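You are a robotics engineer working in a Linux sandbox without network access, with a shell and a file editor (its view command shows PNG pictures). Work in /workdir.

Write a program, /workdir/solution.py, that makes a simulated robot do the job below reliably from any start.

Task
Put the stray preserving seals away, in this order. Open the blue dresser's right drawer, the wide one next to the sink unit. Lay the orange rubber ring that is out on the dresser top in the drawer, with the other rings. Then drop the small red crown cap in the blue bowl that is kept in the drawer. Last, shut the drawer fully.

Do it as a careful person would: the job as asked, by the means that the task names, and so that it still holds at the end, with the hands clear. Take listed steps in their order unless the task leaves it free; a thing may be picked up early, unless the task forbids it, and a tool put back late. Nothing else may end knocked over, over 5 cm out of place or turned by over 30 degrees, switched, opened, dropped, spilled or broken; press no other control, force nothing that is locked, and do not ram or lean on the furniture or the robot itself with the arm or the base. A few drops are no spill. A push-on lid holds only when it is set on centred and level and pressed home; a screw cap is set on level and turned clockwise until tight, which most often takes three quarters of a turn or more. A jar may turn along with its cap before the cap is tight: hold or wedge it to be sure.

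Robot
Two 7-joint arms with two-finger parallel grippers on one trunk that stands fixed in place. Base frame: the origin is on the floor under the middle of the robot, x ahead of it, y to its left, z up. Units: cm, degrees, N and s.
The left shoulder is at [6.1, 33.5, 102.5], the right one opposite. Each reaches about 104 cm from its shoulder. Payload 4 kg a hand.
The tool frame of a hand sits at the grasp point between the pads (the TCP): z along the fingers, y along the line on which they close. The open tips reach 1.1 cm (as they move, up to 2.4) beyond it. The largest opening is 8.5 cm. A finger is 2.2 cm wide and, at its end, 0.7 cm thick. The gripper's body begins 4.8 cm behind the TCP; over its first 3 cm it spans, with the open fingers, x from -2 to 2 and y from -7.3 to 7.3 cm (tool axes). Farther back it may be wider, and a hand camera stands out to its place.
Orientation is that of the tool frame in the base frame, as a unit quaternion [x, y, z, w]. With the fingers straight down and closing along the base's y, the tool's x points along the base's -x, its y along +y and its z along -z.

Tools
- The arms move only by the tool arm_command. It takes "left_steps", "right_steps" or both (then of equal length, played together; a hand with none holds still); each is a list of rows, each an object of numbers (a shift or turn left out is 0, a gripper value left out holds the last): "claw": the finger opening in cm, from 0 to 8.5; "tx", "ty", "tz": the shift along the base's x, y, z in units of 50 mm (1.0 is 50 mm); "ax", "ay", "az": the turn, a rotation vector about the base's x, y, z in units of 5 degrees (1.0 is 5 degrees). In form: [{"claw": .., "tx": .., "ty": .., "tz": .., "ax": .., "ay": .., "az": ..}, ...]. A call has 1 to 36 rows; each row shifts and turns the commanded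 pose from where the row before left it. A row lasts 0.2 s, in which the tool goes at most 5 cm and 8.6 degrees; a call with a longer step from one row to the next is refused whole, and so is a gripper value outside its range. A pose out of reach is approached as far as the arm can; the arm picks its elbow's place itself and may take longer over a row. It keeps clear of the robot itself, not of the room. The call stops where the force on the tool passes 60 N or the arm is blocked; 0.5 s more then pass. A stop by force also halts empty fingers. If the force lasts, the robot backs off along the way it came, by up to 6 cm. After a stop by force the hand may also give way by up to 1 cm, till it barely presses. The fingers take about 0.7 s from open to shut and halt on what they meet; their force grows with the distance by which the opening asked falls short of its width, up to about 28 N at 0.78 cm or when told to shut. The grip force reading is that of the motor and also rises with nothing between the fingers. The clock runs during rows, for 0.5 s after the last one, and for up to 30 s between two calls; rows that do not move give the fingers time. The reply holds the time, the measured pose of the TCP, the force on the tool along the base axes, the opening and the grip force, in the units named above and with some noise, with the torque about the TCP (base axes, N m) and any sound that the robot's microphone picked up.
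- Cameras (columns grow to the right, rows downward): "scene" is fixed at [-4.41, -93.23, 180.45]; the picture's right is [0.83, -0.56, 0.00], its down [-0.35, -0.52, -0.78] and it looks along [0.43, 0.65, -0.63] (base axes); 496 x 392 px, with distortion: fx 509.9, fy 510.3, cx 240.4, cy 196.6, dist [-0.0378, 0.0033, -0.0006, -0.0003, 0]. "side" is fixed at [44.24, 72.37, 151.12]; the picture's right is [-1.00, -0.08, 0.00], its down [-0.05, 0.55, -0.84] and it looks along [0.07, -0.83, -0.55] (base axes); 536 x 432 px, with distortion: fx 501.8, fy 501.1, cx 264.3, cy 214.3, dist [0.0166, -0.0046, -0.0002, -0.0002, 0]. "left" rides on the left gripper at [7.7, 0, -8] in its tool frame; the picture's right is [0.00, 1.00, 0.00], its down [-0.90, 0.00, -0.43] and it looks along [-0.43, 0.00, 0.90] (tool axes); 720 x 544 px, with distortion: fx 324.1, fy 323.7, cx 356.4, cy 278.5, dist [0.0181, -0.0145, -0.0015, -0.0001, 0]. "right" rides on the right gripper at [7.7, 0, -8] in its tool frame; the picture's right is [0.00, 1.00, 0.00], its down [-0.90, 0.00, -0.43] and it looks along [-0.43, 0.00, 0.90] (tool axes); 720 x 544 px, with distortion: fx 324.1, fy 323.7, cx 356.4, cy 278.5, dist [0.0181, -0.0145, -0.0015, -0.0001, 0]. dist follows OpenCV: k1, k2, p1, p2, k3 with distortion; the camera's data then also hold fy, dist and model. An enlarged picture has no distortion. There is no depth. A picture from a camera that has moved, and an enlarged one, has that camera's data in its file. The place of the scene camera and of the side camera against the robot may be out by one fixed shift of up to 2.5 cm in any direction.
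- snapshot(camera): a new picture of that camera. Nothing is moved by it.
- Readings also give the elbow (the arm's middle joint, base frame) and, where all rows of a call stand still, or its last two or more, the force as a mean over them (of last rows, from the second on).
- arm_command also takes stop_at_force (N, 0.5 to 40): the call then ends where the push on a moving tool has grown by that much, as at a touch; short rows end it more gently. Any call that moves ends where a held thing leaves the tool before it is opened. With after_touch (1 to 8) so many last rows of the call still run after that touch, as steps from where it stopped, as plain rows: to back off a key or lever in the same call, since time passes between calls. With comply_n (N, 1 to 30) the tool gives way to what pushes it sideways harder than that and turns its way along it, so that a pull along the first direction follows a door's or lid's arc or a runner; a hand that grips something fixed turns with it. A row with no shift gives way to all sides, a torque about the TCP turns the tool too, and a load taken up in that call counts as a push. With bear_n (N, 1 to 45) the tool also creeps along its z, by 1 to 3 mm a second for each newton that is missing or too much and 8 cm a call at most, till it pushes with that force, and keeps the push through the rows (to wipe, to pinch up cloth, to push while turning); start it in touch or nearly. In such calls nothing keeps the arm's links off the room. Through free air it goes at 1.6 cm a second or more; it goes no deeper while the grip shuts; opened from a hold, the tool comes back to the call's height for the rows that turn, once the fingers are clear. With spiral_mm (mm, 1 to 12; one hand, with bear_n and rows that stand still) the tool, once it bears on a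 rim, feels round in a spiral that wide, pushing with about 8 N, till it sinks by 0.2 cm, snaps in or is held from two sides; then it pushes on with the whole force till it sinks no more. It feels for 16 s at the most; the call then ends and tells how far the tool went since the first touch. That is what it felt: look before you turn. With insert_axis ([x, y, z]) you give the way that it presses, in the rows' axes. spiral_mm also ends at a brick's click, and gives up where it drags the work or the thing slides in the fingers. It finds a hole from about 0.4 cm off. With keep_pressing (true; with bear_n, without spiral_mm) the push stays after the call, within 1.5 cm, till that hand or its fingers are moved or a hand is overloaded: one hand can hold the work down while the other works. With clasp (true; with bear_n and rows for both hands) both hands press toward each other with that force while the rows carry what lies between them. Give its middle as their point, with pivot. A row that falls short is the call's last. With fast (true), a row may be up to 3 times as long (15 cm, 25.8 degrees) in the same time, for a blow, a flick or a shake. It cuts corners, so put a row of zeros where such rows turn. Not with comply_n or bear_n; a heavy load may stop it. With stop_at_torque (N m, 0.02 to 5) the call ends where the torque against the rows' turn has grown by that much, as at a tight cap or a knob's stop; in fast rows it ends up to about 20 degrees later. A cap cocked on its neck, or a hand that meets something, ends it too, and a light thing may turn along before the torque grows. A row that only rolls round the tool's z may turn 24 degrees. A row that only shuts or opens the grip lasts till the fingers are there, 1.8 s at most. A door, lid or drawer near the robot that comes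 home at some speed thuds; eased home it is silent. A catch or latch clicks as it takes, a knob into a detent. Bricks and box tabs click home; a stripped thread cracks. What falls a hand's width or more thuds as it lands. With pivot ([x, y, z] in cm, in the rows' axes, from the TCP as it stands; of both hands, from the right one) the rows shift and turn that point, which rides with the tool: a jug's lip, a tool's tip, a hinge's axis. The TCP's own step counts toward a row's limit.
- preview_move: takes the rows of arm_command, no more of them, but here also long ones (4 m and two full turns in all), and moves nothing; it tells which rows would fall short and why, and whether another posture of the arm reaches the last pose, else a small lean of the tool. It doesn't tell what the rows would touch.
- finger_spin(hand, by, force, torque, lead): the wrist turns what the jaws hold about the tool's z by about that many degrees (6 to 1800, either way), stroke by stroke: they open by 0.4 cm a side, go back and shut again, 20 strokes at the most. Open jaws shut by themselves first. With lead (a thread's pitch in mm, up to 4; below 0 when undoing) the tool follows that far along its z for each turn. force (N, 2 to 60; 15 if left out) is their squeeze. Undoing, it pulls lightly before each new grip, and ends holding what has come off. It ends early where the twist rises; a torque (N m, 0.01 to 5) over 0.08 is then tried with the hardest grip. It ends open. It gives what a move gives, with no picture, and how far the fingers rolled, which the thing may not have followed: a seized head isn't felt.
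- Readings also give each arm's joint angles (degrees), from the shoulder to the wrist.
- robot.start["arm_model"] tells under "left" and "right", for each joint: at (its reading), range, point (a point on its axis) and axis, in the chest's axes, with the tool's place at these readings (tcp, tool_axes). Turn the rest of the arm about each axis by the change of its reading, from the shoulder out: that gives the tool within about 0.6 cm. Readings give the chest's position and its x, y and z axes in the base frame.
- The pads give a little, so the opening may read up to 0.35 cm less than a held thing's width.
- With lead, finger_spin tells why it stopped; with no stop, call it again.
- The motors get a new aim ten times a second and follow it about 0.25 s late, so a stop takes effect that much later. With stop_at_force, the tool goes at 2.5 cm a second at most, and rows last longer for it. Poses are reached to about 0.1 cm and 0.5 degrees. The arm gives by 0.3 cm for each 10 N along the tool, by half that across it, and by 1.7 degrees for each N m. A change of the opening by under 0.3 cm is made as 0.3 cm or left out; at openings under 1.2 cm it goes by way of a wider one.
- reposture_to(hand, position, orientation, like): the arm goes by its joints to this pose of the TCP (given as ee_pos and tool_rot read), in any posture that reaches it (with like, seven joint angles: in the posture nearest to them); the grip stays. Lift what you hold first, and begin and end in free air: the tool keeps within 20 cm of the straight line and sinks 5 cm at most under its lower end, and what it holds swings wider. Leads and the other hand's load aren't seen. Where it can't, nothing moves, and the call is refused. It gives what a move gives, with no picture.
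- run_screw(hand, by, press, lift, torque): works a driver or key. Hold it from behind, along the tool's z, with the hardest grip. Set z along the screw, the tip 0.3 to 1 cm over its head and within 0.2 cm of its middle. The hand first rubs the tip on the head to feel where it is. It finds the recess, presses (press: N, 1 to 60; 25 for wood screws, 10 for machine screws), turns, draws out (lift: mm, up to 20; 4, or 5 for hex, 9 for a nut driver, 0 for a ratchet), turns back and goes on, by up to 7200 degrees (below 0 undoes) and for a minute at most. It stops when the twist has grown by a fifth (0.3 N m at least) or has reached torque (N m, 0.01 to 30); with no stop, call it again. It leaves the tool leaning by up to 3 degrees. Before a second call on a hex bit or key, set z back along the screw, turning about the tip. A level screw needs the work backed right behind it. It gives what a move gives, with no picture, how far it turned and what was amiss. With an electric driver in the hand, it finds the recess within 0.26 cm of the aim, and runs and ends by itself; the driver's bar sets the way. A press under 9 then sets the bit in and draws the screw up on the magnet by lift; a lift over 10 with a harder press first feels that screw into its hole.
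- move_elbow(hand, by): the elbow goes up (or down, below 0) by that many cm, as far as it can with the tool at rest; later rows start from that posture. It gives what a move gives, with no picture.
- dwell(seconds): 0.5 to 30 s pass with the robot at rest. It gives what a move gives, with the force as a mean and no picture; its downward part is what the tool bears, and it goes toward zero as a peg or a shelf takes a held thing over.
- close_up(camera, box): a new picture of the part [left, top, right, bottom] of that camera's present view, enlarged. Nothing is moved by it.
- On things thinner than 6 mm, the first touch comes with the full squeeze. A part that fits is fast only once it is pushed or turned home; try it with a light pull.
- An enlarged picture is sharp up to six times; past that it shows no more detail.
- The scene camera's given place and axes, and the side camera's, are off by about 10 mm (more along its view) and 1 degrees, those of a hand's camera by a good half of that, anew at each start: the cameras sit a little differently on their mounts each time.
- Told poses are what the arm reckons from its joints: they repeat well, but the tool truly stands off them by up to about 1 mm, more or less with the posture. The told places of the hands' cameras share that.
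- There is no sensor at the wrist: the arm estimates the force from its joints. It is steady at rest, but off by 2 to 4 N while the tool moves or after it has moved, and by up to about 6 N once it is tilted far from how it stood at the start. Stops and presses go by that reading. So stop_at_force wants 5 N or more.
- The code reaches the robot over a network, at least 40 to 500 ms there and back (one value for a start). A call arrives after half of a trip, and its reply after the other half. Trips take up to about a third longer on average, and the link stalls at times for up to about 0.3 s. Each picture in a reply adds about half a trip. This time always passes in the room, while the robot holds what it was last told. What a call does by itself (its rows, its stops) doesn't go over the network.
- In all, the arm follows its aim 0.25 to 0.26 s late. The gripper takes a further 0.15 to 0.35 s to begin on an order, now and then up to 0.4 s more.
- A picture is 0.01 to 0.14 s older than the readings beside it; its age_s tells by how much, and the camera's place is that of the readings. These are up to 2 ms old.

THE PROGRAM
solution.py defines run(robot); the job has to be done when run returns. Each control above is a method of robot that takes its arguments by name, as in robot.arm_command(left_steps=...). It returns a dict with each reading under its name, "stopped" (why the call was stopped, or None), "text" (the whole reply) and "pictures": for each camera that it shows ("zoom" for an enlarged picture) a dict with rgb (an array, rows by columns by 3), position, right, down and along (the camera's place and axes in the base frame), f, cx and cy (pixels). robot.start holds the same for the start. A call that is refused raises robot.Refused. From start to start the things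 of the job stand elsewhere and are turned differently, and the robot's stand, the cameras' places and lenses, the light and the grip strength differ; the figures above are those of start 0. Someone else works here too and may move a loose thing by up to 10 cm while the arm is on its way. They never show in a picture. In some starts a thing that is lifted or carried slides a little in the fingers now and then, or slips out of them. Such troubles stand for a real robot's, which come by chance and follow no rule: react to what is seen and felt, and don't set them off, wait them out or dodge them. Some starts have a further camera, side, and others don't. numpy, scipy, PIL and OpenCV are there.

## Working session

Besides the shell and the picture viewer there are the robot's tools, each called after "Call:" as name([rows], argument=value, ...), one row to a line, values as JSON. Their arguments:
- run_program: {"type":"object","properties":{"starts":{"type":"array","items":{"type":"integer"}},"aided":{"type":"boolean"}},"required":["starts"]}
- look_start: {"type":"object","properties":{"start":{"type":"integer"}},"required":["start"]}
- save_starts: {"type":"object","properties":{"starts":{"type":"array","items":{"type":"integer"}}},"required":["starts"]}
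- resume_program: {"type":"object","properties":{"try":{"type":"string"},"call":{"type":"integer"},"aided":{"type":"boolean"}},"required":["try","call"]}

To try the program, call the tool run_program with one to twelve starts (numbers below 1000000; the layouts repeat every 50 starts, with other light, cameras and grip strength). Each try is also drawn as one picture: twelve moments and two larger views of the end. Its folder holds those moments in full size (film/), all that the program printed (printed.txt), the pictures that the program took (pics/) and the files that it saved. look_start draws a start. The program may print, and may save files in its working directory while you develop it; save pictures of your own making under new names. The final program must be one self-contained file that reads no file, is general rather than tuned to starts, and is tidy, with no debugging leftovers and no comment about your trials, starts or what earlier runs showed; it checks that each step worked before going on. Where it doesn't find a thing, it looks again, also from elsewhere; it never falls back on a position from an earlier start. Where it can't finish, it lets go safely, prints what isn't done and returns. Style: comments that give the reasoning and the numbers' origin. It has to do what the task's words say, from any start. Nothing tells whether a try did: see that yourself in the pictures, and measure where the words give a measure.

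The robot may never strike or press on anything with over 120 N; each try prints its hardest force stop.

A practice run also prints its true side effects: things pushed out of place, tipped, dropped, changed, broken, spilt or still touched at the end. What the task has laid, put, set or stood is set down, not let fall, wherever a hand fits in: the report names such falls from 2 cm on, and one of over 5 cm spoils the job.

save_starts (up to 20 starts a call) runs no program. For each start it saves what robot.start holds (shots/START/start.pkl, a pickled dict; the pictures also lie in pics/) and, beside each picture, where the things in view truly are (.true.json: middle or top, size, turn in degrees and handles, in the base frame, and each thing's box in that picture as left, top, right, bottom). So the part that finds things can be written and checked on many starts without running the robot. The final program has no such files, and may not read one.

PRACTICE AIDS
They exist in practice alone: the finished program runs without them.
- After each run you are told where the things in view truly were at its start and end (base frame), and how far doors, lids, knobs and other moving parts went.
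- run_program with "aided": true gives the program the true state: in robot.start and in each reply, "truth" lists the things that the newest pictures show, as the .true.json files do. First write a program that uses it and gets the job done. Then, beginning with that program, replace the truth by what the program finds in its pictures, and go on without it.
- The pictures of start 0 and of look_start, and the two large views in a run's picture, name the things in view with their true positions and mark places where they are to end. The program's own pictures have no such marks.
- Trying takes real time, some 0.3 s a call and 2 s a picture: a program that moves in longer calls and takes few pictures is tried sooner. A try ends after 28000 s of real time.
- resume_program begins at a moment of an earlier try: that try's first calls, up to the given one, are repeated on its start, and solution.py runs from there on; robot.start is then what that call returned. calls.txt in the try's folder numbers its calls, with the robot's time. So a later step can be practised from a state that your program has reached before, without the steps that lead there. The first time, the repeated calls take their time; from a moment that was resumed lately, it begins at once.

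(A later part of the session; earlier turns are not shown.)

```bash
cd /workdir && cat src/20_camera.py src/25_find.py src/26_chart.py
```

```text
# ----------------------------------------------------------------------------
# Pictures
# ----------------------------------------------------------------------------

def sample(image, pixels):
    """Bilinear values of an image at (..., 2) pixels; NaN outside of it."""
    rows, cols = pixels[..., 1], pixels[..., 0]
    return map_coordinates(image, [rows, cols], order=1, cval=np.nan)


def grid(xs, ys, z):
    """Points (len(xs), len(ys), 3) on a level plane."""
    return np.stack(np.broadcast_arrays(xs[:, None], ys[None], z), axis=-1)


class View:
    """One picture of a hand camera, with the camera's place in the base frame.

    `error` is the mount's error: a shift (cm) and a turn (degrees) in camera axes.
    """

    def __init__(self, picture, error=(0.0,) * 6):
        self.focal = np.array([picture["f"], picture.get("fy", picture["f"])])
        self.centre = np.array([picture["cx"], picture["cy"]])
        self.dist = np.array(picture.get("dist", np.zeros(5)), float)
        told_axes = np.array([picture[k] for k in ("right", "down", "along")]).T
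        self.position = picture["position"] + told_axes @ error[:3]
        self.axes = told_axes @ turn(error[3:])
        rgb = cv2.GaussianBlur(np.asarray(picture["rgb"], np.float32), (0, 0), 0.8)
        self.grey = rgb.mean(axis=2)
        # Logarithms make contrasts the same in dim and in bright light; the 12
        # keeps the grain of near-black pixels from counting as contrast.
        logs = np.log(rgb + 12)
        self.light = logs.mean(axis=2)
        # The brighter part of a picture is floor, work top or drawer lining, all
        # nearly white, so its colour is taken for the camera's colour cast.
        logs -= np.median(logs[self.light >= np.percentile(self.light, 60)], axis=0)
        self.red = logs[..., 0] - logs[..., 1]
        self.blue = logs[..., 2] - logs[..., 0]

    def pixels_of(self, local):
        """Pixels of points in camera axes; far off the picture for those out of sight."""
        depth = np.maximum(local[..., 2], 1e-3)
        x, y = local[..., 0] / depth, local[..., 1] / depth
        k1, k2, p1, p2, k3 = self.dist
        r2 = np.minimum(x * x + y * y, 3.0)  # the lens model folds back farther out
        gain = 1 + r2 * (k1 + r2 * (k2 + r2 * k3))
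        bent = np.stack([x * gain + 2 * p1 * x * y + p2 * (r2 + 2 * x * x),
                         y * gain + 2 * p2 * x * y + p1 * (r2 + 2 * y * y)], -1)
        return np.where(r2[..., None] < 3.0, bent * self.focal + self.centre, -1e4)

    def project(self, points):
        return self.pixels_of((points - self.position) @ self.axes)

    def blank_hand(self, pose, opening):
        """Set the pixels that show the camera's own hand to NaN: nothing is known there."""
        rows, cols = np.indices(self.grey.shape)
        plane = (np.dstack([cols, rows]) - self.centre) / self.focal
        rays = np.dstack([plane, np.ones_like(rows)]) @ self.axes.T @ pose[:3, :3]
        eye = (self.position - pose[:3, 3]) @ pose[:3, :3]
        hand, half = np.zeros(rows.shape, bool), opening / 2
        # Each ray is tested against the hand's outline at several planes across the fingers.
        for x in np.linspace(-1, 1, 9) * (FINGER_HALF + 0.15):
            crossing = eye + rays * (x - eye[0]) / np.minimum(rays[..., :1], -1e-6)
            out, back = np.abs(crossing[..., 1]), tip_length(opening) - crossing[..., 2]
            outer = np.interp(back, (0, 3.3, 6), (half + 1.1, half + 2.3, 7.8))
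            between = (out < half - 0.15) & (crossing[..., 2] > -3.8)
            hand |= (back > -0.15) & (out < outer) & ~between
        for image in (self.grey, self.light, self.red, self.blue):
            image[hand] = np.nan
        return self


def edge_points(edges):
    """Points on model edges, each given as (start, end, way to its brighter side, count).

    Each point comes with two neighbours: one along the edge and one on that side.
    """
    return np.array([[point, point + 0.05 * unit(np.subtract(end, start)),
                      point + 0.05 * np.array(brighter)]
                     for start, end, brighter, count in edges
                     for point in np.linspace(start, end, count)])


def edge_normals(pixels):
    """Unit normals toward the brighter side, for the pixels of `edge_points`."""
    along = unit(pixels[:, 1] - pixels[:, 0])
    normal = np.c_[-along[:, 1], along[:, 0]]
    return normal * np.sign(np.sum(normal * (pixels[:, 2] - pixels[:, 0]), 1, keepdims=True))


def nearest_edges(grey, pixels, reach):
    """Find, for model edge points, the picture's edge within `reach` pixels across each.

    Returns the edge's pixels, and normals that are zero where no edge was found.
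    """
    middle, normal = pixels[:, 0], edge_normals(pixels)
    steps = np.arange(-reach - 1, reach + 1.1, 0.5)
    profile = sample(grey, middle[:, None] + steps[:, None] * normal[:, None])
    rise = np.nan_to_num(profile[:, 4:] - profile[:, :-4], nan=0.0)  # over 2 pixels
    best = rise.argmax(axis=1)
    inner = np.clip(best, 1, rise.shape[1] - 2)
    before, peak, after = (rise[np.arange(len(rise)), inner + k] for k in (-1, 0, 1))
    between = 0.5 * (before - after) / np.minimum(before - 2 * peak + after, -1e-6)
    offset = steps[inner + 2] + 0.5 * np.clip(between, -1, 1)
    found = (best == inner) & (peak > 3)  # the grain is 1 to 2 grey levels
    return middle + offset[:, None] * normal, normal * found[:, None]


def fit_edges(views, pixels_for, guess, spread):
    """The numbers near `guess` at which `pixels_for(view, numbers)` lie on edges."""
    def misses(numbers, edges):
        across = [np.sum((pixels_for(view, numbers)[:, 0] - pixels) * normals, axis=1)
                  for view, (pixels, normals) in zip(views, edges)]
        return np.concatenate(across + [(numbers - guess) / spread])

    numbers = guess
    for reach in (6, 4, 3):
        edges = [nearest_edges(view.grey, pixels_for(view, numbers), reach) for view in views]
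        numbers = least_squares(misses, numbers, loss="soft_l1", args=(edges,)).x
    return numbers


def mount_error(picture, pose, opening):
    """Measure how a hand camera truly sits, from the open finger pads in its picture.

    Its told place can be off by 2 cm, more than the play around the ring's wall.
    """
    view, tip = View(picture), tip_length(opening)
    edges = []
    for s in (-1, 1):
        # The pad's dark inner face (its near edge is bevelled by 1.3 mm), and the two
        # like steps at its rear end, 3.75 cm behind the tip, which only a pair tells apart.
        y, flank, rear = s * opening / 2, s * (opening / 2 + 0.13), tip - 3.75
        edges += [([FINGER_HALF, flank, -2.2], [FINGER_HALF, flank, 0.4], [1, 0, 0], 12),
                  ([-FINGER_HALF, y, -2.2], [-FINGER_HALF, y, 0.4], [-1, 0, 0], 12),
                  ([-0.5, y, tip], [0.5, y, tip], [0, 0, 1], 10)]
        edges += [([x, y + 0.28 * s, rear], [x, y + 0.55 * s, rear], [1, 0, 0], 4)
                  for x in (FINGER_HALF, 0.7)]
    points = (transform(pose, edge_points(edges)) - view.position) @ view.axes
    across_view, along_view = np.arange(-1.75, 1.8, 0.125), np.arange(-3, 3.1, 0.15)
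    shifts = np.array(list(itertools.product(across_view, across_view, along_view)))
    pixels = view.pixels_of(points[None, :, 0] - shifts[:, None])
    across = 2.5 * edge_normals(view.pixels_of(points))
    contrast = sample(view.light, pixels + across) - sample(view.light, pixels - across)
    best = shifts[np.nan_to_num(np.clip(contrast, -0.4, 0.4)).mean(axis=1).argmax()]
    return fit_edges([view], lambda v, e: v.pixels_of((points - e[:3]) @ turn(e[3:])),
                     np.r_[best, 0, 0, 0], 0.5)


# ----------------------------------------------------------------------------
# Finding things
# ----------------------------------------------------------------------------

def seen(view, image, dresser, points):
    """An image's values at points given in dresser coordinates."""
    return sample(image, view.project(dresser.to_base(points)))


def evidence(contrast, most, axis=-1):
    """Sum of contrasts, each counting for 1 at the most; unseen places count for nothing."""
    return np.nansum(np.clip(contrast / most, -1, 1), axis=axis)


def find_front(views):
    """A dresser on the line of the top's black edge over a blue front; or None."""
    distances, ys = np.arange(30, 110, 0.4), np.arange(-90, 91, 4.0)
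    best = (0, 0, 0)
    for yaw in np.arange(-75, 76, 1.0):
        trial, score = Dresser(0, 0, yaw), 0
        for view in views:
            # Two heights in the band keep the floor's thin joints from passing for it.
            top, upper, lower = (seen(view, view.light, trial, grid(distances + x, ys, z))
                                 for x, z in ((0, TOP_Z), (TOP_EDGE_X, 88.4), (TOP_EDGE_X, 87)))
            front, floor = (seen(view, view.blue, trial, grid(distances + x, ys, z))
                            for x, z in ((0, 25), (-12, 0)))
            band = np.minimum((top - np.maximum(upper, lower)) / 0.6, (front - floor) / 0.1)
            score = score + evidence(np.maximum(band, 0), 1)
        best = max(best, (score.max(), yaw, distances[score.argmax()]))
    points, yaw, distance = best
    if points < 7:  # 28 cm of the edge
        return None
    return Dresser(*(turn([0, 0, yaw]) @ [distance, 0, 0])[:2], yaw)


def side_evidence(view, dresser, ys):
    """For shifts along the front: of the gap between the drawers, and of the blue's end."""
    def on_front(image, y, heights):
        return np.stack([seen(view, image, dresser, grid(np.zeros(1), ys + y, z))[0]
                         for z in heights], axis=-1)

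    beside_left, gap, beside_right = (on_front(view.light, FRONT_HALF + y, np.arange(74.5, 82))
                                      for y in (1.3, 0.25, -0.8))
    own, sink = (on_front(view.blue, y - FRONT_HALF, np.arange(15, 61, 6)) for y in (2, -5))
    return evidence(np.minimum(beside_left, beside_right) - gap, 0.3), evidence(own - sink, 0.15)


def find_dresser(views):
    """The dresser, with its drawer shut, in pictures from above its front; or None.

    The top's edge gives its distance and yaw. The gap between its drawers gives the
    rest, borne out by the place where the blue ends at the white sink unit.
    """
    dresser, ys = find_front(views), np.arange(-90, 90, 0.2)
    if dresser is None:
        return None
    edges = edge_points([
        ([TOP_EDGE_X, -26, TOP_Z], [TOP_EDGE_X, 70, TOP_Z], [1, 0, 0], 49),
        ([0, FRONT_HALF, 74.5], [0, FRONT_HALF, 81.5], [0, -1, 0], 8),
        ([0, FRONT_HALF + 0.5, 74.5], [0, FRONT_HALF + 0.5, 81.5], [0, 1, 0], 8)])
    # The thin gap may show only in the second round, once the edge has been fitted.
    for _ in range(2):
        gap, end = np.sum([side_evidence(view, dresser, ys) for view in views], axis=0)
        best = (gap + end).argmax()
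        rough = np.r_[dresser.to_base([0, ys[best], 0])[:2], dresser.place[2]]
        dresser = Dresser(*fit_edges(
            views, lambda view, place: view.project(Dresser(*place).to_base(edges)), rough, 1.0))
    return dresser if min(gap[best], end[best]) > 4 else None  # half the points of a picture


def find_drawn(view, dresser):
    """How far the drawer is out; None if under 6 cm, or if its front is out of sight.

    The upper face of its front is lighter and bluer than all that lies behind it.
    """
    drawn, ys = np.arange(6, TRAVEL + 1, 0.1), np.arange(-22, 23.0)

    def behind(image, x):
        return seen(view, image, dresser, grid(x - drawn, ys, FRONT_TOP_Z))

    both = view.light + view.blue
    step = behind(both, FRONT_THICK - 0.3) - behind(both, FRONT_THICK + 0.3)
    lining = np.max([behind(view.blue, x) for x in (3.3, 4.2, 5.1)], axis=0)
    bluer = behind(view.blue, FRONT_THICK - 0.4) - lining > 0.1
    score = evidence(step * bluer, 0.5)
    return drawn[score > 0.9 * score.max()].mean() if score.max() > 5 else None


def find_bottle(view, dresser):
    """The footprint (x0, x1, y0, y1) of the yellow spray bottle on the top, or None."""
    yellow = ((view.blue < -0.45) & (view.red < 0.25)).astype(np.uint8)
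    whole = np.zeros(yellow.shape, np.float32)  # with the label filled in
    for outline in cv2.findContours(yellow, cv2.RETR_EXTERNAL, cv2.CHAIN_APPROX_SIMPLE)[0]:
        cv2.fillConvexPoly(whole, cv2.convexHull(outline), 1)
    cells = grid(np.arange(0, 45, 0.5), np.arange(-28, 70, 0.5), TOP_Z)
    under = cells[np.all([seen(view, whole, dresser, cells + height * UP) > 0.5
                          for height in (1, 5, 9)], axis=0)]
    if len(under) < 40:
        return None
    # The places that it hides pass this test too; it is 6 cm deep.
    near = under[:, 0].min()
    ys = under[under[:, 0] < near + 6, 1]
    return near, near + 6, ys.min(), ys.max()


class Chart:
    """A picture laid flat on a level plane, in which things on that plane keep their shape."""

    CELL = 0.15
    # Against the white of the room, ring and cap measure 0.6 to 1.5 in `red`, and the
    # glossy bowl 0.3 to 0.8 in `blue`; top and drawer lining stay within 0.1 of zero.
    RED, BLUE = 0.33, 0.22

    def __init__(self, view, dresser, z):
        self.points = grid(np.arange(-40, 48, self.CELL), np.arange(-30, 56, self.CELL), z)
        pixels = view.project(dresser.to_base(self.points))
        pixels[dresser.hides(self.points.astype(np.float32), view.position)] = -1e4
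        self.light = sample(view.light, pixels)
        self.known = np.isfinite(self.light)
        self.redness = sample(view.red, pixels)
        self.red = self.redness > self.RED
        self.blue = sample(view.blue, pixels) > self.BLUE

    def within(self, centre, inner, outer):
        """The cells between two radii around a point."""
        radius = np.linalg.norm(self.points[..., :2] - centre[:2], axis=2)
        return (radius >= inner) & (radius <= outer)

    def share(self, mask, inner, outer):
        """For each cell, how much of the band between two radii around it is in a mask."""
        steps = np.arange(-int(outer / self.CELL), int(outer / self.CELL) + 1) * self.CELL
        radius = np.hypot(*np.meshgrid(steps, steps))
        band = ((radius >= inner) & (radius <= outer)).astype(np.float32)
        return cv2.filter2D(mask.astype(np.float32), -1, band / band.sum(),
                            borderType=cv2.BORDER_CONSTANT)

    def circles(self, mask, filled, empty, in_sight):
        """Centres, best first, around which a mask fills one band and leaves others empty.

        At least the share `in_sight` of the filled band has to be in the picture.
        """
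        def filling(band):
            return self.share(mask, *band) / np.maximum(self.share(self.known, *band), 0.05)

        score = filling(filled) - np.max([filling(band) for band in empty], axis=0)
        score[self.share(self.known, *filled) < in_sight] = 0
        centres = []
        while score.max() > 0.6:
            near = self.within(self.points[np.unravel_index(score.argmax(), score.shape)], 0, 1.5)
            centres.append(self.points[near & (score > score.max() - 0.05)].mean(axis=0))
            score[near] = 0
        return centres

    def darker(self, by, width):
        """The cells in patches under `width` cm across that are darker than their ground."""
        light = np.where(self.known, self.light, 0).astype(np.float32)
        window = np.ones((round(width / self.CELL),) * 2, np.uint8)
        return self.known & (cv2.morphologyEx(light, cv2.MORPH_BLACKHAT, window) > by)

    def things(self):
        """The cells on which something lies. Steel clips show by their narrow dark parts."""
        return self.red | self.blue | self.darker(0.3, 2.5)


# A thing to be pinched: how far from its centre the jaws take it, how wide it is there,
# and the opening that leaves them 1.1 to 1.3 cm of play on either side.
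Thing = namedtuple("Thing", "name radius width opening")
RING = Thing("the ring", RING_RADIUS, RING_THICK, 3.2)
CAP = Thing("the cap", 0, 2 * CAP_RADIUS, 5.2)
HALF_HEIGHT = 0.3  # of both


def find(thing, view, dresser, z):
    """Centres of the rings or caps that lie on a surface at height z, or are held there."""
    chart = Chart(view, dresser, z + HALF_HEIGHT)
    if thing is RING:
        wall, *beside = ((RING_RADIUS + d - 0.2, RING_RADIUS + d + 0.2) for d in (0, -1.1, 1.1))
        centres = chart.circles(chart.red, wall, beside, 0.35)
    else:
        # The cap is a mirror: under a dark hand or cupboard only its skirt looks red.
        # It is then 1.3 or more darker than the top, and its shadow 0.8 at the most.
        discs = chart.circles(chart.red | chart.darker(1.05, 4.6), (0, CAP_RADIUS),
                              [(CAP_RADIUS + 0.3, CAP_RADIUS + 1.0)], 0.8)
        centres = [disc for disc in discs
                   if chart.red[chart.within(disc, 0, CAP_RADIUS + 0.3)].mean() > 0.05]
    return [np.r_[centre[:2], z] for centre in centres]


def find_bowl(view, dresser):
    """The middle of the bowl's floor, found from its rim; or None."""
    chart = Chart(view, dresser, BOWL_RIM_Z)
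    inside, outside = (BOWL_RADIUS - 1.2, BOWL_RADIUS), (BOWL_RADIUS, BOWL_RADIUS + 1.2)
    centres = [centre for centre in chart.circles(chart.blue, inside, [outside], 0.2)
               if in_drawer(centre, dresser)]
    return np.r_[centres[0][:2], BOWL_FLOOR_Z] if centres else None


def find_shaded_bowl(view, dresser):
    """The same for a bowl far under the top, seen from low down; or None.

    Its near rim is then a step of 1 or more from the lit blue wall to the dark inside.
    """
    angles = np.radians(np.arange(-60, 61, 5))
    arc = np.c_[-np.cos(angles), np.sin(angles), np.zeros(len(angles))]
    centres = grid(np.arange(3, 18, 0.1), np.arange(-19, 19, 0.1), BOWL_RIM_Z).reshape(-1, 3)
    wall, inside = (centres[:, None] + (BOWL_RADIUS + more) * arc for more in (0.15, -0.45))
    step = seen(view, view.light, dresser, wall) - seen(view, view.light, dresser, inside)
    score = evidence(step * (seen(view, view.blue, dresser, wall) > 0.1), 1.5)
    return np.r_[centres[score.argmax(), :2], BOWL_FLOOR_Z] if score.max() > 6 else None


def cap_in_bowl(view, dresser, bowl):
    """Whether red shows through the bowl's mouth; a third of the cap's 7 cm2 will do.

    In that shade the cap is nearly black, but the blue around it is below 0 in redness.
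    """
    chart = Chart(view, dresser, BOWL_RIM_Z)
    reddish = (chart.redness > 0.1) & chart.within(bowl, 0, BOWL_RADIUS - 1)
    return reddish.sum() * chart.CELL ** 2 > 2


def on_top(point):
    return TOP_EDGE_X - 0.5 < point[0] and TOP_RIGHT_Y < point[1]


def in_drawer(point, dresser):
    return FRONT_THICK - dresser.drawn < point[0] and abs(point[1]) < FLOOR_HALF


def gap_between(a, b):
    return np.linalg.norm(np.subtract(a[:2], b[:2]))


def free_spots(chart, dresser, rings, bowl):
    """[(centre, cost)]: up to five places on the open floor, close beside the given rings."""
    # A clip's bright end is lost against the lining; it reaches 1 cm past its dark part.
    steel = chart.things() & (chart.share(chart.red | chart.blue, 0, 1) < 0.01)
    taken = chart.things() | (chart.share(steel, 0, 1) > 0.02) | ~chart.known
    if bowl is not None:
        taken |= chart.within(bowl, 0, BOWL_RADIUS)
    reach = RING_RADIUS + RING_THICK / 2
    # 1.2 cm from the walls and 1 cm from other things allow for a slide in the fingers.
    xs = np.arange(WALL_X - dresser.drawn + reach + 1.2, TOP_EDGE_X - reach - 1, 0.5)
    side = FLOOR_HALF - reach - 1.2
    spots = grid(xs, np.arange(-side, side, 0.5), FLOOR_Z).reshape(-1, 3)
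    x, y = chart.points[..., 0], chart.points[..., 1]
    floor = (x > WALL_X - dresser.drawn + 1.5) & (np.abs(y) < FLOOR_HALF - 1.5)
    room = cKDTree(chart.points[floor & taken][:, :2]).query(spots[:, :2])[0]
    rated = [(spot, min((gap_between(spot, ring) - 2 * reach for ring in rings), default=0) / 3)
             for spot in spots[room > reach + 1]]
    chosen = []
    for spot, cost in sorted(rated, key=lambda entry: entry[1]):
        if all(gap_between(spot, other) > 3 for other, _ in chosen):
            chosen.append((spot, cost))
    return chosen[:5]
```

```bash
cd /workdir && cat src/30_body.py && sed -n 1,300p src/50_job.py
```

```text
# ----------------------------------------------------------------------------
# Moving the robot
# ----------------------------------------------------------------------------

class Body:
    """The robot's controls, with planning and with a check on each move."""

    def __init__(self, robot):
        self.robot = robot
        self.reading = robot.start
        self.arms = {side: Arm(side, robot.start) for side in SIDES}
        self.dresser = None
        self.parking = {}     # for each arm, where it is to stand while the other one works
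        self.variety = 0.0    # chance added to the costs, so as not to repeat a way that failed
        self.chance = np.random.default_rng(0)

    def joints(self, side):
        return np.array(self.reading[f"{side}_joint angles"])

    def opening(self, side):
        return self.reading[f"{side}_opening"]

    def pose(self, side):
        axes = Rotation.from_quat(self.reading[f"{side}_tool_rot"]).as_matrix()
        return make_pose(axes, self.reading[f"{side}_ee_pos"])

    def tips(self, side):
        """The middle between the finger tips, in dresser coordinates."""
        tip = [0, 0, tip_length(self.opening(side))]
        return self.dresser.to_local(transform(self.pose(side), tip))

    # -- straight moves ------------------------------------------------------

    def send(self, side, rows, **options):
        """Play rows, 36 to a call; returns why the robot stopped, or None."""
        for k in range(0, len(rows), 36):
            self.reading = self.robot.arm_command(**{f"{side}_steps": rows[k:k + 36]}, **options)
            if self.reading["stopped"]:
                return self.reading["stopped"]
        return None

    def rows_to(self, side, goal, speed):
        shift, spin = pose_steps(self.pose(side), goal)
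        # A row lasts 0.2 s, and counts in units of 5 cm and 5 degrees.
        count = int(max(np.linalg.norm(shift) / (0.2 * speed), np.linalg.norm(spin) / 5)) + 1
        row = np.r_[shift, spin] / 5 / count
        return [dict(zip(("tx", "ty", "tz", "ax", "ay", "az"), row.tolist()))] * count

    def go(self, side, goal, speed=12.0):
        """Move in a straight line. An arm that falls short tries again, unless under load."""
        for _ in range(2):
            stopped = self.send(side, self.rows_to(side, goal, speed))
            shift, spin = pose_steps(self.pose(side), goal)
            if np.linalg.norm(shift) < 0.5 and np.linalg.norm(spin) < 2.5:
                return
            if stopped or np.linalg.norm(self.reading[f"{side}_wrist_force"]) > 12:
                break
        raise Trouble(f"the {side} hand fell {np.linalg.norm(shift):.1f} cm short ({stopped})")

    def shift(self, side, shift, speed=6.0):
        self.go(side, shifted(self.pose(side), shift), speed)

    def feel_to(self, side, goal, force, speed):
        """Move in a straight line, but only till something is touched; returns whether it was."""
        return self.send(side, self.rows_to(side, goal, speed), stop_at_force=force) is not None

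    def feel(self, side, shift, force=6.0, speed=1.0):
        """Feel for a surface. A stop comes 0.25 s late, so 1 cm/s keeps the push near 15 N."""
        return self.feel_to(side, shifted(self.pose(side), shift), force, speed)

    def grip(self, side, opening):
        """Set the fingers, and return the opening that they come to."""
        if abs(self.opening(side) - opening) > 0.15:
            self.send(side, [{"claw": float(opening)}])
        return self.opening(side)

    def withdraw(self, side):
        """Take a hand out of a tight place, by the straight move that has the most room."""
        pose = self.pose(side)
        space = self.space(side, self.opening(side), self.joints(OTHER[side]))
        if space.hand_gap(pose[None], self.dresser.drawn)[0] > 2:
            return

        def room(shift):
            poses = np.array([shifted(pose, share * shift) for share in np.linspace(0.1, 1, 10)])
            return np.minimum(space.hand_gap(poses, self.dresser.drawn), 3).sum()

        back, out = -pose[:3, 2], -self.dresser.inward
        shifts = 7 * unit(np.array([back, UP, out, back + UP, back + out, UP + out]))
        self.shift(side, max(shifts, key=room))

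    # -- planned moves -------------------------------------------------------

    def space(self, side, opening, other_posture, with_tips=True):
        others = self.arms[OTHER[side]].all_balls(other_posture)
        return Space(self.arms[side], self.dresser, others, hand_balls(opening, with_tips))

    def choose_parking(self, side):
        """A posture near the present one, with the hand beside the shoulder and high up."""
        ways, sign = [], 1 if side == "left" else -1
        for ahead, out, spin in itertools.product((2, 10, 18, 26), (50, 56, 62, 68),
                                                  range(0, 360, 60)):
            pose = make_pose(turn([0, 0, spin]) @ FINGERS_DOWN, [ahead, sign * out, 114])
            ways.append(Way(side, [pose, pose], cost=(abs(out - 62) + abs(ahead - 18)) / 12))
        space = Space(self.arms[side], self.dresser, [], hand_balls(FULL_OPENING, True))
        rated = rate_ways(space, ways, self.joints(side))
        return min(rated, key=cost_of)[2] if rated else self.joints(side)

    def rank(self, ways, opening):
        """Rate ways, cheapest first, till those left cannot beat the best one."""
        ways = [way._replace(cost=way.cost + self.variety * self.chance.random()) for way in ways]
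        ways.sort(key=lambda way: way.cost)
        self.parking = {side: self.choose_parking(side) for side in SIDES}
        rated = []
        for k in range(0, len(ways), 120):
            if rated and cost_of(rated[0]) < ways[k].cost + 1.0:
                break
            for side in SIDES:
                # The finger tips are meant to touch things, so they are left out here.
                space = self.space(side, opening, self.parking[OTHER[side]], with_tips=False)
                own = [way for way in ways[k:k + 120] if way.side == side]
                rated += rate_ways(space, own, self.joints(side)) if own else []
            rated.sort(key=cost_of)
        return rated

    def begin(self, rated, opening, what):
        """Park the idle arm and bring the other to the first pose of a way; returns that way.

        Up to eight unlike postures are tried, and a detour counts against a posture.
        """
        tried, found = [], []
        for cost, way, posture in rated:
            side, idle = way.side, OTHER[way.side]
            if len(tried) == 8 or any(cost_of(entry) < cost + 0.3 for entry in found):
                break
            if any(s == side and np.abs(posture - other).max() < 25 for s, other in tried):
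                continue
            tried.append((side, posture))
            aside = self.space(idle, self.opening(idle), self.joints(side)).find_path(
                self.joints(idle), self.parking[idle])
            path = aside and self.space(side, opening, self.parking[idle]).find_path(
                self.joints(side), posture)
            if path:
                found.append((cost + (detour(aside) + detour(path)) / 60, way, aside, path))
        if not found:
            raise Trouble(f"no clear way to {what}")
        _, way, aside, path = min(found, key=cost_of)
        self.travel(OTHER[way.side], aside)
        self.grip(way.side, opening)
        self.travel(way.side, path)
        self.go(way.side, way.poses[0])
        return way

    def travel(self, side, path):
        """Go through postures. Hops of 40 degrees at most keep the arm on the planned line."""
        for start, goal in zip(path, path[1:]):
            hops = int(np.abs(goal - start).max() / 40) + 1
            for posture in np.linspace(start, goal, hops + 1)[1:]:
                self.hop(side, posture)

    def hop(self, side, posture, splits=2):
        if np.abs(posture - self.joints(side)).max() < 1:
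            return
        pose = self.arms[side].forward(posture[None])[0][0]
        try:
            self.reading = self.robot.reposture_to(
                hand=side, position=pose[:3, 3].tolist(), like=posture.tolist(),
                orientation=Rotation.from_matrix(pose[:3, :3]).as_quat().tolist())
        except self.robot.Refused as refusal:
            if splits == 0:
                raise Trouble(f"the {side} arm refused a posture ({refusal})") from refusal
            self.hop(side, (self.joints(side) + posture) / 2, splits - 1)
            self.hop(side, posture, splits - 1)
        if self.reading["stopped"]:
            raise Trouble(f"the {side} arm was stopped ({self.reading['stopped']})")


# ----------------------------------------------------------------------------
# The job
# ----------------------------------------------------------------------------

RAIL_OPENING = 3.2    # 1 cm of play on either side of the rail
FIRST_PULL = 8.5      # makes a gap in which the shut fingers have 2 cm on either side
HOVER = 5.0           # a thing is aimed at from this far back along the fingers
CARRY = 3.0           # height at which it is then carried over what lies below
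STAGE_X = 5.0         # a ring lies wholly on the top there, and a hand fits in upright
HEADINGS = (0, -15, 15, -30, 30, -45, 45)
ALL_LEANS = (0, 10, 20, 30, 40, 50, 57, 62)   # from 66 on, the hand would lie on the top
CAP_STANDS_OUT = 2.2  # at most, under the axis of leaning fingers
TRIES = 8             # of each step


def widest_opening(dresser):
    """How far to open: to 1.2 cm from the end stop, or 0.2 cm from the robot's own plate."""
    rail = np.linspace([-RAIL_DEPTH, -FRONT_HALF, RAIL_Z], [-RAIL_DEPTH, FRONT_HALF, RAIL_Z], 110)
    plate = np.array(PLATE)
    for drawn in np.arange(0, TRAVEL - 1.2, 0.1):
        ahead = dresser.to_base(rail - [drawn, 0, 0])
        if box_distance(ahead, plate[::2], plate[1::2]).min() < 0.25:
            break
    return float(drawn)


def on_rail(opening):
    """Whether the jaws have shut on the rail; tilted by 15 degrees they stand 0.6 cm wider."""
    return RAIL_THICK - 0.5 < opening < RAIL_THICK + 1.1


def corner_ahead(axes, direction, opening):
    """How far the foremost finger corner stands ahead of the middle between the tips."""
    return (FINGER_HALF * abs(axes[:, 0] @ direction)
            + (opening / 2 + FINGER_THICK) * abs(axes[:, 1] @ direction))


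def at_height(pose, z):
    """The pose raised or lowered till the shut finger tips are at height z."""
    return shifted(pose, (z - transform(pose, [0, 0, tip_length(0)])[2]) * UP)


class Job:
    """The steps of the task. Each raises Trouble if it fails, and can then be tried again."""

    def __init__(self, robot):
        self.robot = robot
        self.body = Body(robot)
        self.errors = {}          # of each hand camera's mount
        self.dresser = None
        self.first_chart = None   # the drawer's floor before anything was put in,
        self.kept_rings = []      # the rings that lay there,
        self.spots = []           # and the free places beside them
        self.bowl = None
        self.delivered = set()    # the things that have been let go at their places
        self.held = None          # (hand, thing, the poses passed since it was picked up)

    # -- looking -------------------------------------------------------------

    def picture(self, side):
        return self.robot.snapshot(camera=side)["pictures"][side]

    def view(self, side, picture=None):
        view = View(picture or self.picture(side), self.errors[side])
        return view.blank_hand(self.body.pose(side), self.body.opening(side))

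    def face(self, target, lean, heading, distance, what, roll=180):
        """Aim a camera at a local point, with the hand held about as asked; returns its side."""
        ways, tilt = [], np.radians(CAMERA_TILT)
        for side, more, aside, farther in itertools.product(
                SIDES, (0, -8, 8), HEADINGS, (0, -5, 5)):
            axes = self.dresser.hand_axes(lean + more, heading + aside, roll)
            back = CAMERA_AT + (distance + farther) * np.array([-np.sin(tilt), 0, np.cos(tilt)])
            pose = make_pose(axes, self.dresser.to_base(target) - axes @ back)
            cost = abs(more) / 12 + abs(aside) / 15 + abs(farther) / 8
            ways.append(Way(side, [pose, pose], cost=cost))
        rated = self.body.rank(ways, FULL_OPENING)
        return self.body.begin(rated, FULL_OPENING, f"look at {what}").side

    def look_at_top(self, place=0):
        """Look from the middle (place 0), from the left (1) or from the right (2)."""
        y, heading = ((5, 0), (25, -15), (-10, 25))[place % 3]
        # Aimed at the front edge, the whole top lies in the picture's upper half,
        # which the fingers do not hide.
        view = self.view(self.face([-3, y, TOP_UNDER_Z], 60, heading, 40, "the dresser top"))
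        self.dresser.bottle = find_bottle(view, self.dresser) or self.dresser.bottle
        return view

    def look_in_drawer(self, place=0):
        # For the same reason this is aimed just behind the drawer's front.
        target = [3 - self.dresser.drawn, (0, 12, -12)[place % 3], FRONT_TOP_Z]
        return self.view(self.face(target, 28, 0, 32, "the drawer"))

    def locate(self, pictures):
        """Measure the cameras' mounts, and then find the dresser in the same pictures."""
        for side, picture in pictures.items():
            self.errors[side] = mount_error(picture, self.body.pose(side), self.body.opening(side))
        return find_dresser([self.view(side, picture) for side, picture in pictures.items()])

    def find_dresser(self, attempt):
        """Use the first pictures; else draw the hands back, or tilt and turn them, and look."""
        body = self.body
        if attempt == 0:
            pictures = {side: self.robot.start["pictures"][side] for side in SIDES}
        else:
            tilt, swing = ((0, 0), (-15, 0), (-10, 25), (-10, -25))[(attempt - 1) % 4]
            axes = turn([0, 0, swing]) @ turn([0, tilt, 0]) @ FINGERS_DOWN
            for side in SIDES:
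                body.go(side, make_pose(axes, [30, *body.pose(side)[1:3, 3]]))
            pictures = {side: self.picture(side) for side in SIDES}
        self.dresser = body.dresser = self.locate(pictures)
        if self.dresser is None:
            raise Trouble("the dresser was not seen")

    def find_dresser_anew(self, attempt):
        """Look down along its front, and take the place seen from there."""
        side = self.face([0, (5, -5, 15)[attempt % 3], 45], 42, 0, 72, "the dresser's front")
        dresser = self.locate({side: self.picture(side)})
        if dresser:
            self.dresser.move_to(*dresser.place)

    def search(self, thing):
        """Look for a thing on the top and, as it may have slipped, in the drawer.

        Returns its centre and the other things around it, as points; or None twice.
        """
        dresser = self.dresser
        for place in range(3):
            view = self.look_at_top(place)
            found = [centre for centre in find(thing, view, dresser, TOP_Z) if on_top(centre)]
            if not found:
                view = self.look_in_drawer(place)
                found = self.strays_in_drawer(thing, view)
            if found:
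                centre = found[0]
                chart = Chart(view, dresser, centre[2] + HALF_HEIGHT)
                half = thing.width / 2 + 0.8  # with the thing's own shadow
                own = chart.within(centre, thing.radius - half, thing.radius + half)
                others = chart.things() & ~own
                if centre[2] < TOP_Z and self.bowl is not None:
                    others |= chart.within(self.bowl, 0, BOWL_RADIUS + 1)
                return centre, chart.points[others][:, :2]
        return None, None

    def strays_in_drawer(self, thing, view):
        found = [centre for centre in find(thing, view, self.dresser, FLOOR_Z)
                 if in_drawer(centre, self.dresser)]
        if thing is CAP:
            if cap_in_bowl(view, self.dresser, self.bowl):
                return [self.bowl]
            return found

        def new(centre):
            """How much of this ring lies where there was bare floor at first."""
            wall = self.first_chart.within(centre, RING_RADIUS - 0.2, RING_RADIUS + 0.2)
            return np.mean((self.first_chart.known & ~self.first_chart.red)[wall])

        def apart(centre):
            return min((gap_between(centre, ring) for ring in self.kept_rings), default=99)

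        return sorted((centre for centre in found if new(centre) > 0.4 and apart(centre) > 1.5),
                      key=apart, reverse=True)

    # -- the drawer ----------------------------------------------------------

    def open_drawer(self, attempt):
        dresser = self.dresser
        if attempt > 0 and dresser.drawn == 0:
            self.find_dresser_anew(attempt)
        if dresser.drawn < FIRST_PULL - 1:
            self.pull_rail()
        wide = widest_opening(dresser)
        if dresser.drawn < wide - 2:
            self.pull_front(wide)
        view = self.look_in_drawer(attempt)
        drawn = find_drawn(view, dresser)
        if drawn is None:
            raise Trouble("the open drawer's front was not seen")
        # The hand's own travel is the finer measure, where the picture bears it out.
        if abs(drawn - dresser.drawn) > 1:
            dresser.drawn = drawn
        if drawn < wide - 2:
            raise Trouble(f"the drawer came out only {drawn:.0f} cm")
        self.survey_drawer(view)

    def survey_drawer(self, view):
        """Note what the drawer holds, and where there is room for one more ring."""
        dresser = self.dresser
        self.first_chart = Chart(view, dresser, FLOOR_Z + HALF_HEIGHT)
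        self.kept_rings = [c for c in find(RING, view, dresser, FLOOR_Z) if in_drawer(c, dresser)]
        self.bowl = find_bowl(view, dresser)
        self.spots = free_spots(self.first_chart, dresser, self.kept_rings, self.bowl)
        if not self.spots:
            raise Trouble("no free place was seen in the drawer")

    def pull_rail(self):
        """Pinch the rail from above and below, and draw the drawer out a hand's width.

        The rail has no gap behind it, so the fingers have to lie level. A level hand
        would soon back into the robot's plate, which is why this pull is short.
        """
        body, dresser = self.body, self.dresser
        ways, inward = [], dresser.inward
        for side, y, lean, heading, roll in itertools.product(
                SIDES, range(-21, 22, 7), (90, 82, 75), HEADINGS + (-54, 54), (-90, 90)):
            axes = dresser.hand_axes(lean, heading, roll)
            corner = corner_ahead(axes, inward, RAIL_OPENING)
            tip = [-corner - 0.3, y, RAIL_Z + 0.7 * axes[2, 2]]
            held = dresser.tip_pose(tip, axes, RAIL_OPENING)
            clear = shifted(held, -(FIRST_PULL + RAIL_DEPTH + 0.5) * inward)
            cost = abs(heading) / 40 + abs(y) / 25 + (90 - lean) / 7
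            ways.append(Way(side, [clear, held, shifted(held, -FIRST_PULL * inward), clear],
                            [dresser.drawn, 0, FIRST_PULL, FIRST_PULL], cost, corner))
        way = body.begin(body.rank(ways, RAIL_OPENING), RAIL_OPENING, "the drawer's rail")
        side = way.side
        # So far the dresser has only been seen, so the hand feels its way from the outset.
        near = shifted(way.poses[1], -1.2 * inward)
        touched = body.feel_to(side, near, force=12, speed=2) or body.feel(side, 3 * inward)
        dresser.drawn = 0.0  # had it been ajar, the fingers have pushed it to
        off = body.tips(side)[0] + way.note
        if not touched or abs(off) > 1:
            body.go(side, way.poses[0], speed=6)
            raise Trouble("the drawer's front was not felt where it was seen")
        dresser.move_to(*(dresser.place + off * inward))  # the touch is finer than the picture
        body.shift(side, -0.35 * inward)
        holds = on_rail(body.grip(side, 0))
        if holds:
            dresser.drawn = FIRST_PULL
            body.shift(side, -FIRST_PULL * inward, speed=5)
            holds = on_rail(body.opening(side))
        body.grip(side, RAIL_OPENING)
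        body.go(side, way.poses[3])
        if not holds:
            dresser.drawn = min(dresser.drawn, FIRST_PULL - 2)  # it stopped somewhere on the way
            raise Trouble("the fingers did not keep hold of the drawer's rail")

    def pull_front(self, wide):
        """Hook the shut fingers behind the drawer's front, from above, and draw it wide."""
        body, dresser = self.body, self.dresser
        ways, inward, start = [], dresser.inward, dresser.drawn
        depth, play = 1.6, 1.4  # that deep, the tips stay above the box wall and the bowl
        for side, y, lean, heading, roll in itertools.product(
                SIDES, range(-16, 17, 8), (10, 20, 30), (0, -20, 20, -45, 45), (0, 180)):
            axes = dresser.hand_axes(lean, heading, roll)
            # A leaning finger meets the front's upper edge with its flank.
            flank = (corner_ahead(axes, inward, 0) + depth * axes[:, 2] @ inward) / -axes[2, 2]
            tip = [FRONT_THICK + flank + play - start, y, FRONT_TOP_Z - depth]
            hooked = dresser.tip_pose(tip, axes, 0)
            out = shifted(hooked, (start - wide - play) * inward)
            poses = [shifted(hooked, -6 * axes[:, 2]), hooked, out,
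                     shifted(out, play * inward - 6 * axes[:, 2])]
            ways.append(Way(side, poses, [start, start, wide, wide],
                            abs(y) / 20 + abs(lean - 20) / 30 + abs(heading) / 150))
        way = body.begin(body.rank(ways, 0), 0, "the drawer's front")
        side = way.side
        if body.feel_to(side, way.poses[1], force=10, speed=2):
            body.go(side, way.poses[0])
            dresser.drawn = min(find_drawn(self.view(side), dresser) or 0, start + 1)
            raise Trouble("the fingers did not get behind the drawer's front")
        try:
            body.go(side, way.poses[2], speed=5)
        finally:
            dresser.drawn = wide - max(0, (body.pose(side) - way.poses[2])[:3, 3] @ inward)
        body.shift(side, play * inward)
        body.go(side, way.poses[3])

    def shut_drawer(self, attempt):
        # One posture seldom serves for the whole way, so the push is made in two.
        if self.dresser.drawn > 18:
            self.push_front(14)
        self.push_front(0)
        if find_drawn(self.look_at_top(attempt), self.dresser):
            raise Trouble("the drawer still stands out")

    def push_front(self, until):
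        """Push the drawer in with the shut finger tips, till it is `until` cm out."""
        body, dresser = self.body, self.dresser
        ways, inward, start = [], dresser.inward, dresser.drawn
        for side, y, lean, heading, roll in itertools.product(
                SIDES, range(-18, 19, 9), (20, 35, 50, 65), (0, -30, 30, -60, 60), (0, 180)):
            axes = dresser.hand_axes(lean, heading, roll)
            corner = corner_ahead(axes, inward, 0)
            touching = dresser.tip_pose([-start - corner, y, FRONT_TOP_Z - 3], axes, 0)
            home = shifted(touching, (start - until) * inward)
            poses = [shifted(touching, 5 * UP - 2.5 * inward), shifted(touching, -2.5 * inward),
                     touching, home, shifted(home, -5 * inward)]
            ways.append(Way(side, poses, [start, start, start, until, until],
                            abs(y) / 20 + abs(lean - 50) / 30 + abs(heading) / 60, corner))
        way = body.begin(body.rank(ways, 0), 0, "push the drawer")
        side = way.side
        body.go(side, way.poses[1], speed=6)
        try:
            body.go(side, shifted(way.poses[3], -1.2 * (until == 0) * inward), speed=5)
            # It runs with 4 N, so 12 N more is its stop. At this pace it comes home silently.
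            stopped = until == 0 and body.feel(side, 2.4 * inward, force=12, speed=0.4)
        finally:
            dresser.drawn = float(np.clip(-body.tips(side)[0] - way.note, 0, start))
        body.go(side, way.poses[4])
        if until == 0 and (not stopped or dresser.drawn > 0.3):
            raise Trouble(f"the drawer stopped {dresser.drawn:.1f} cm short of shut")
```

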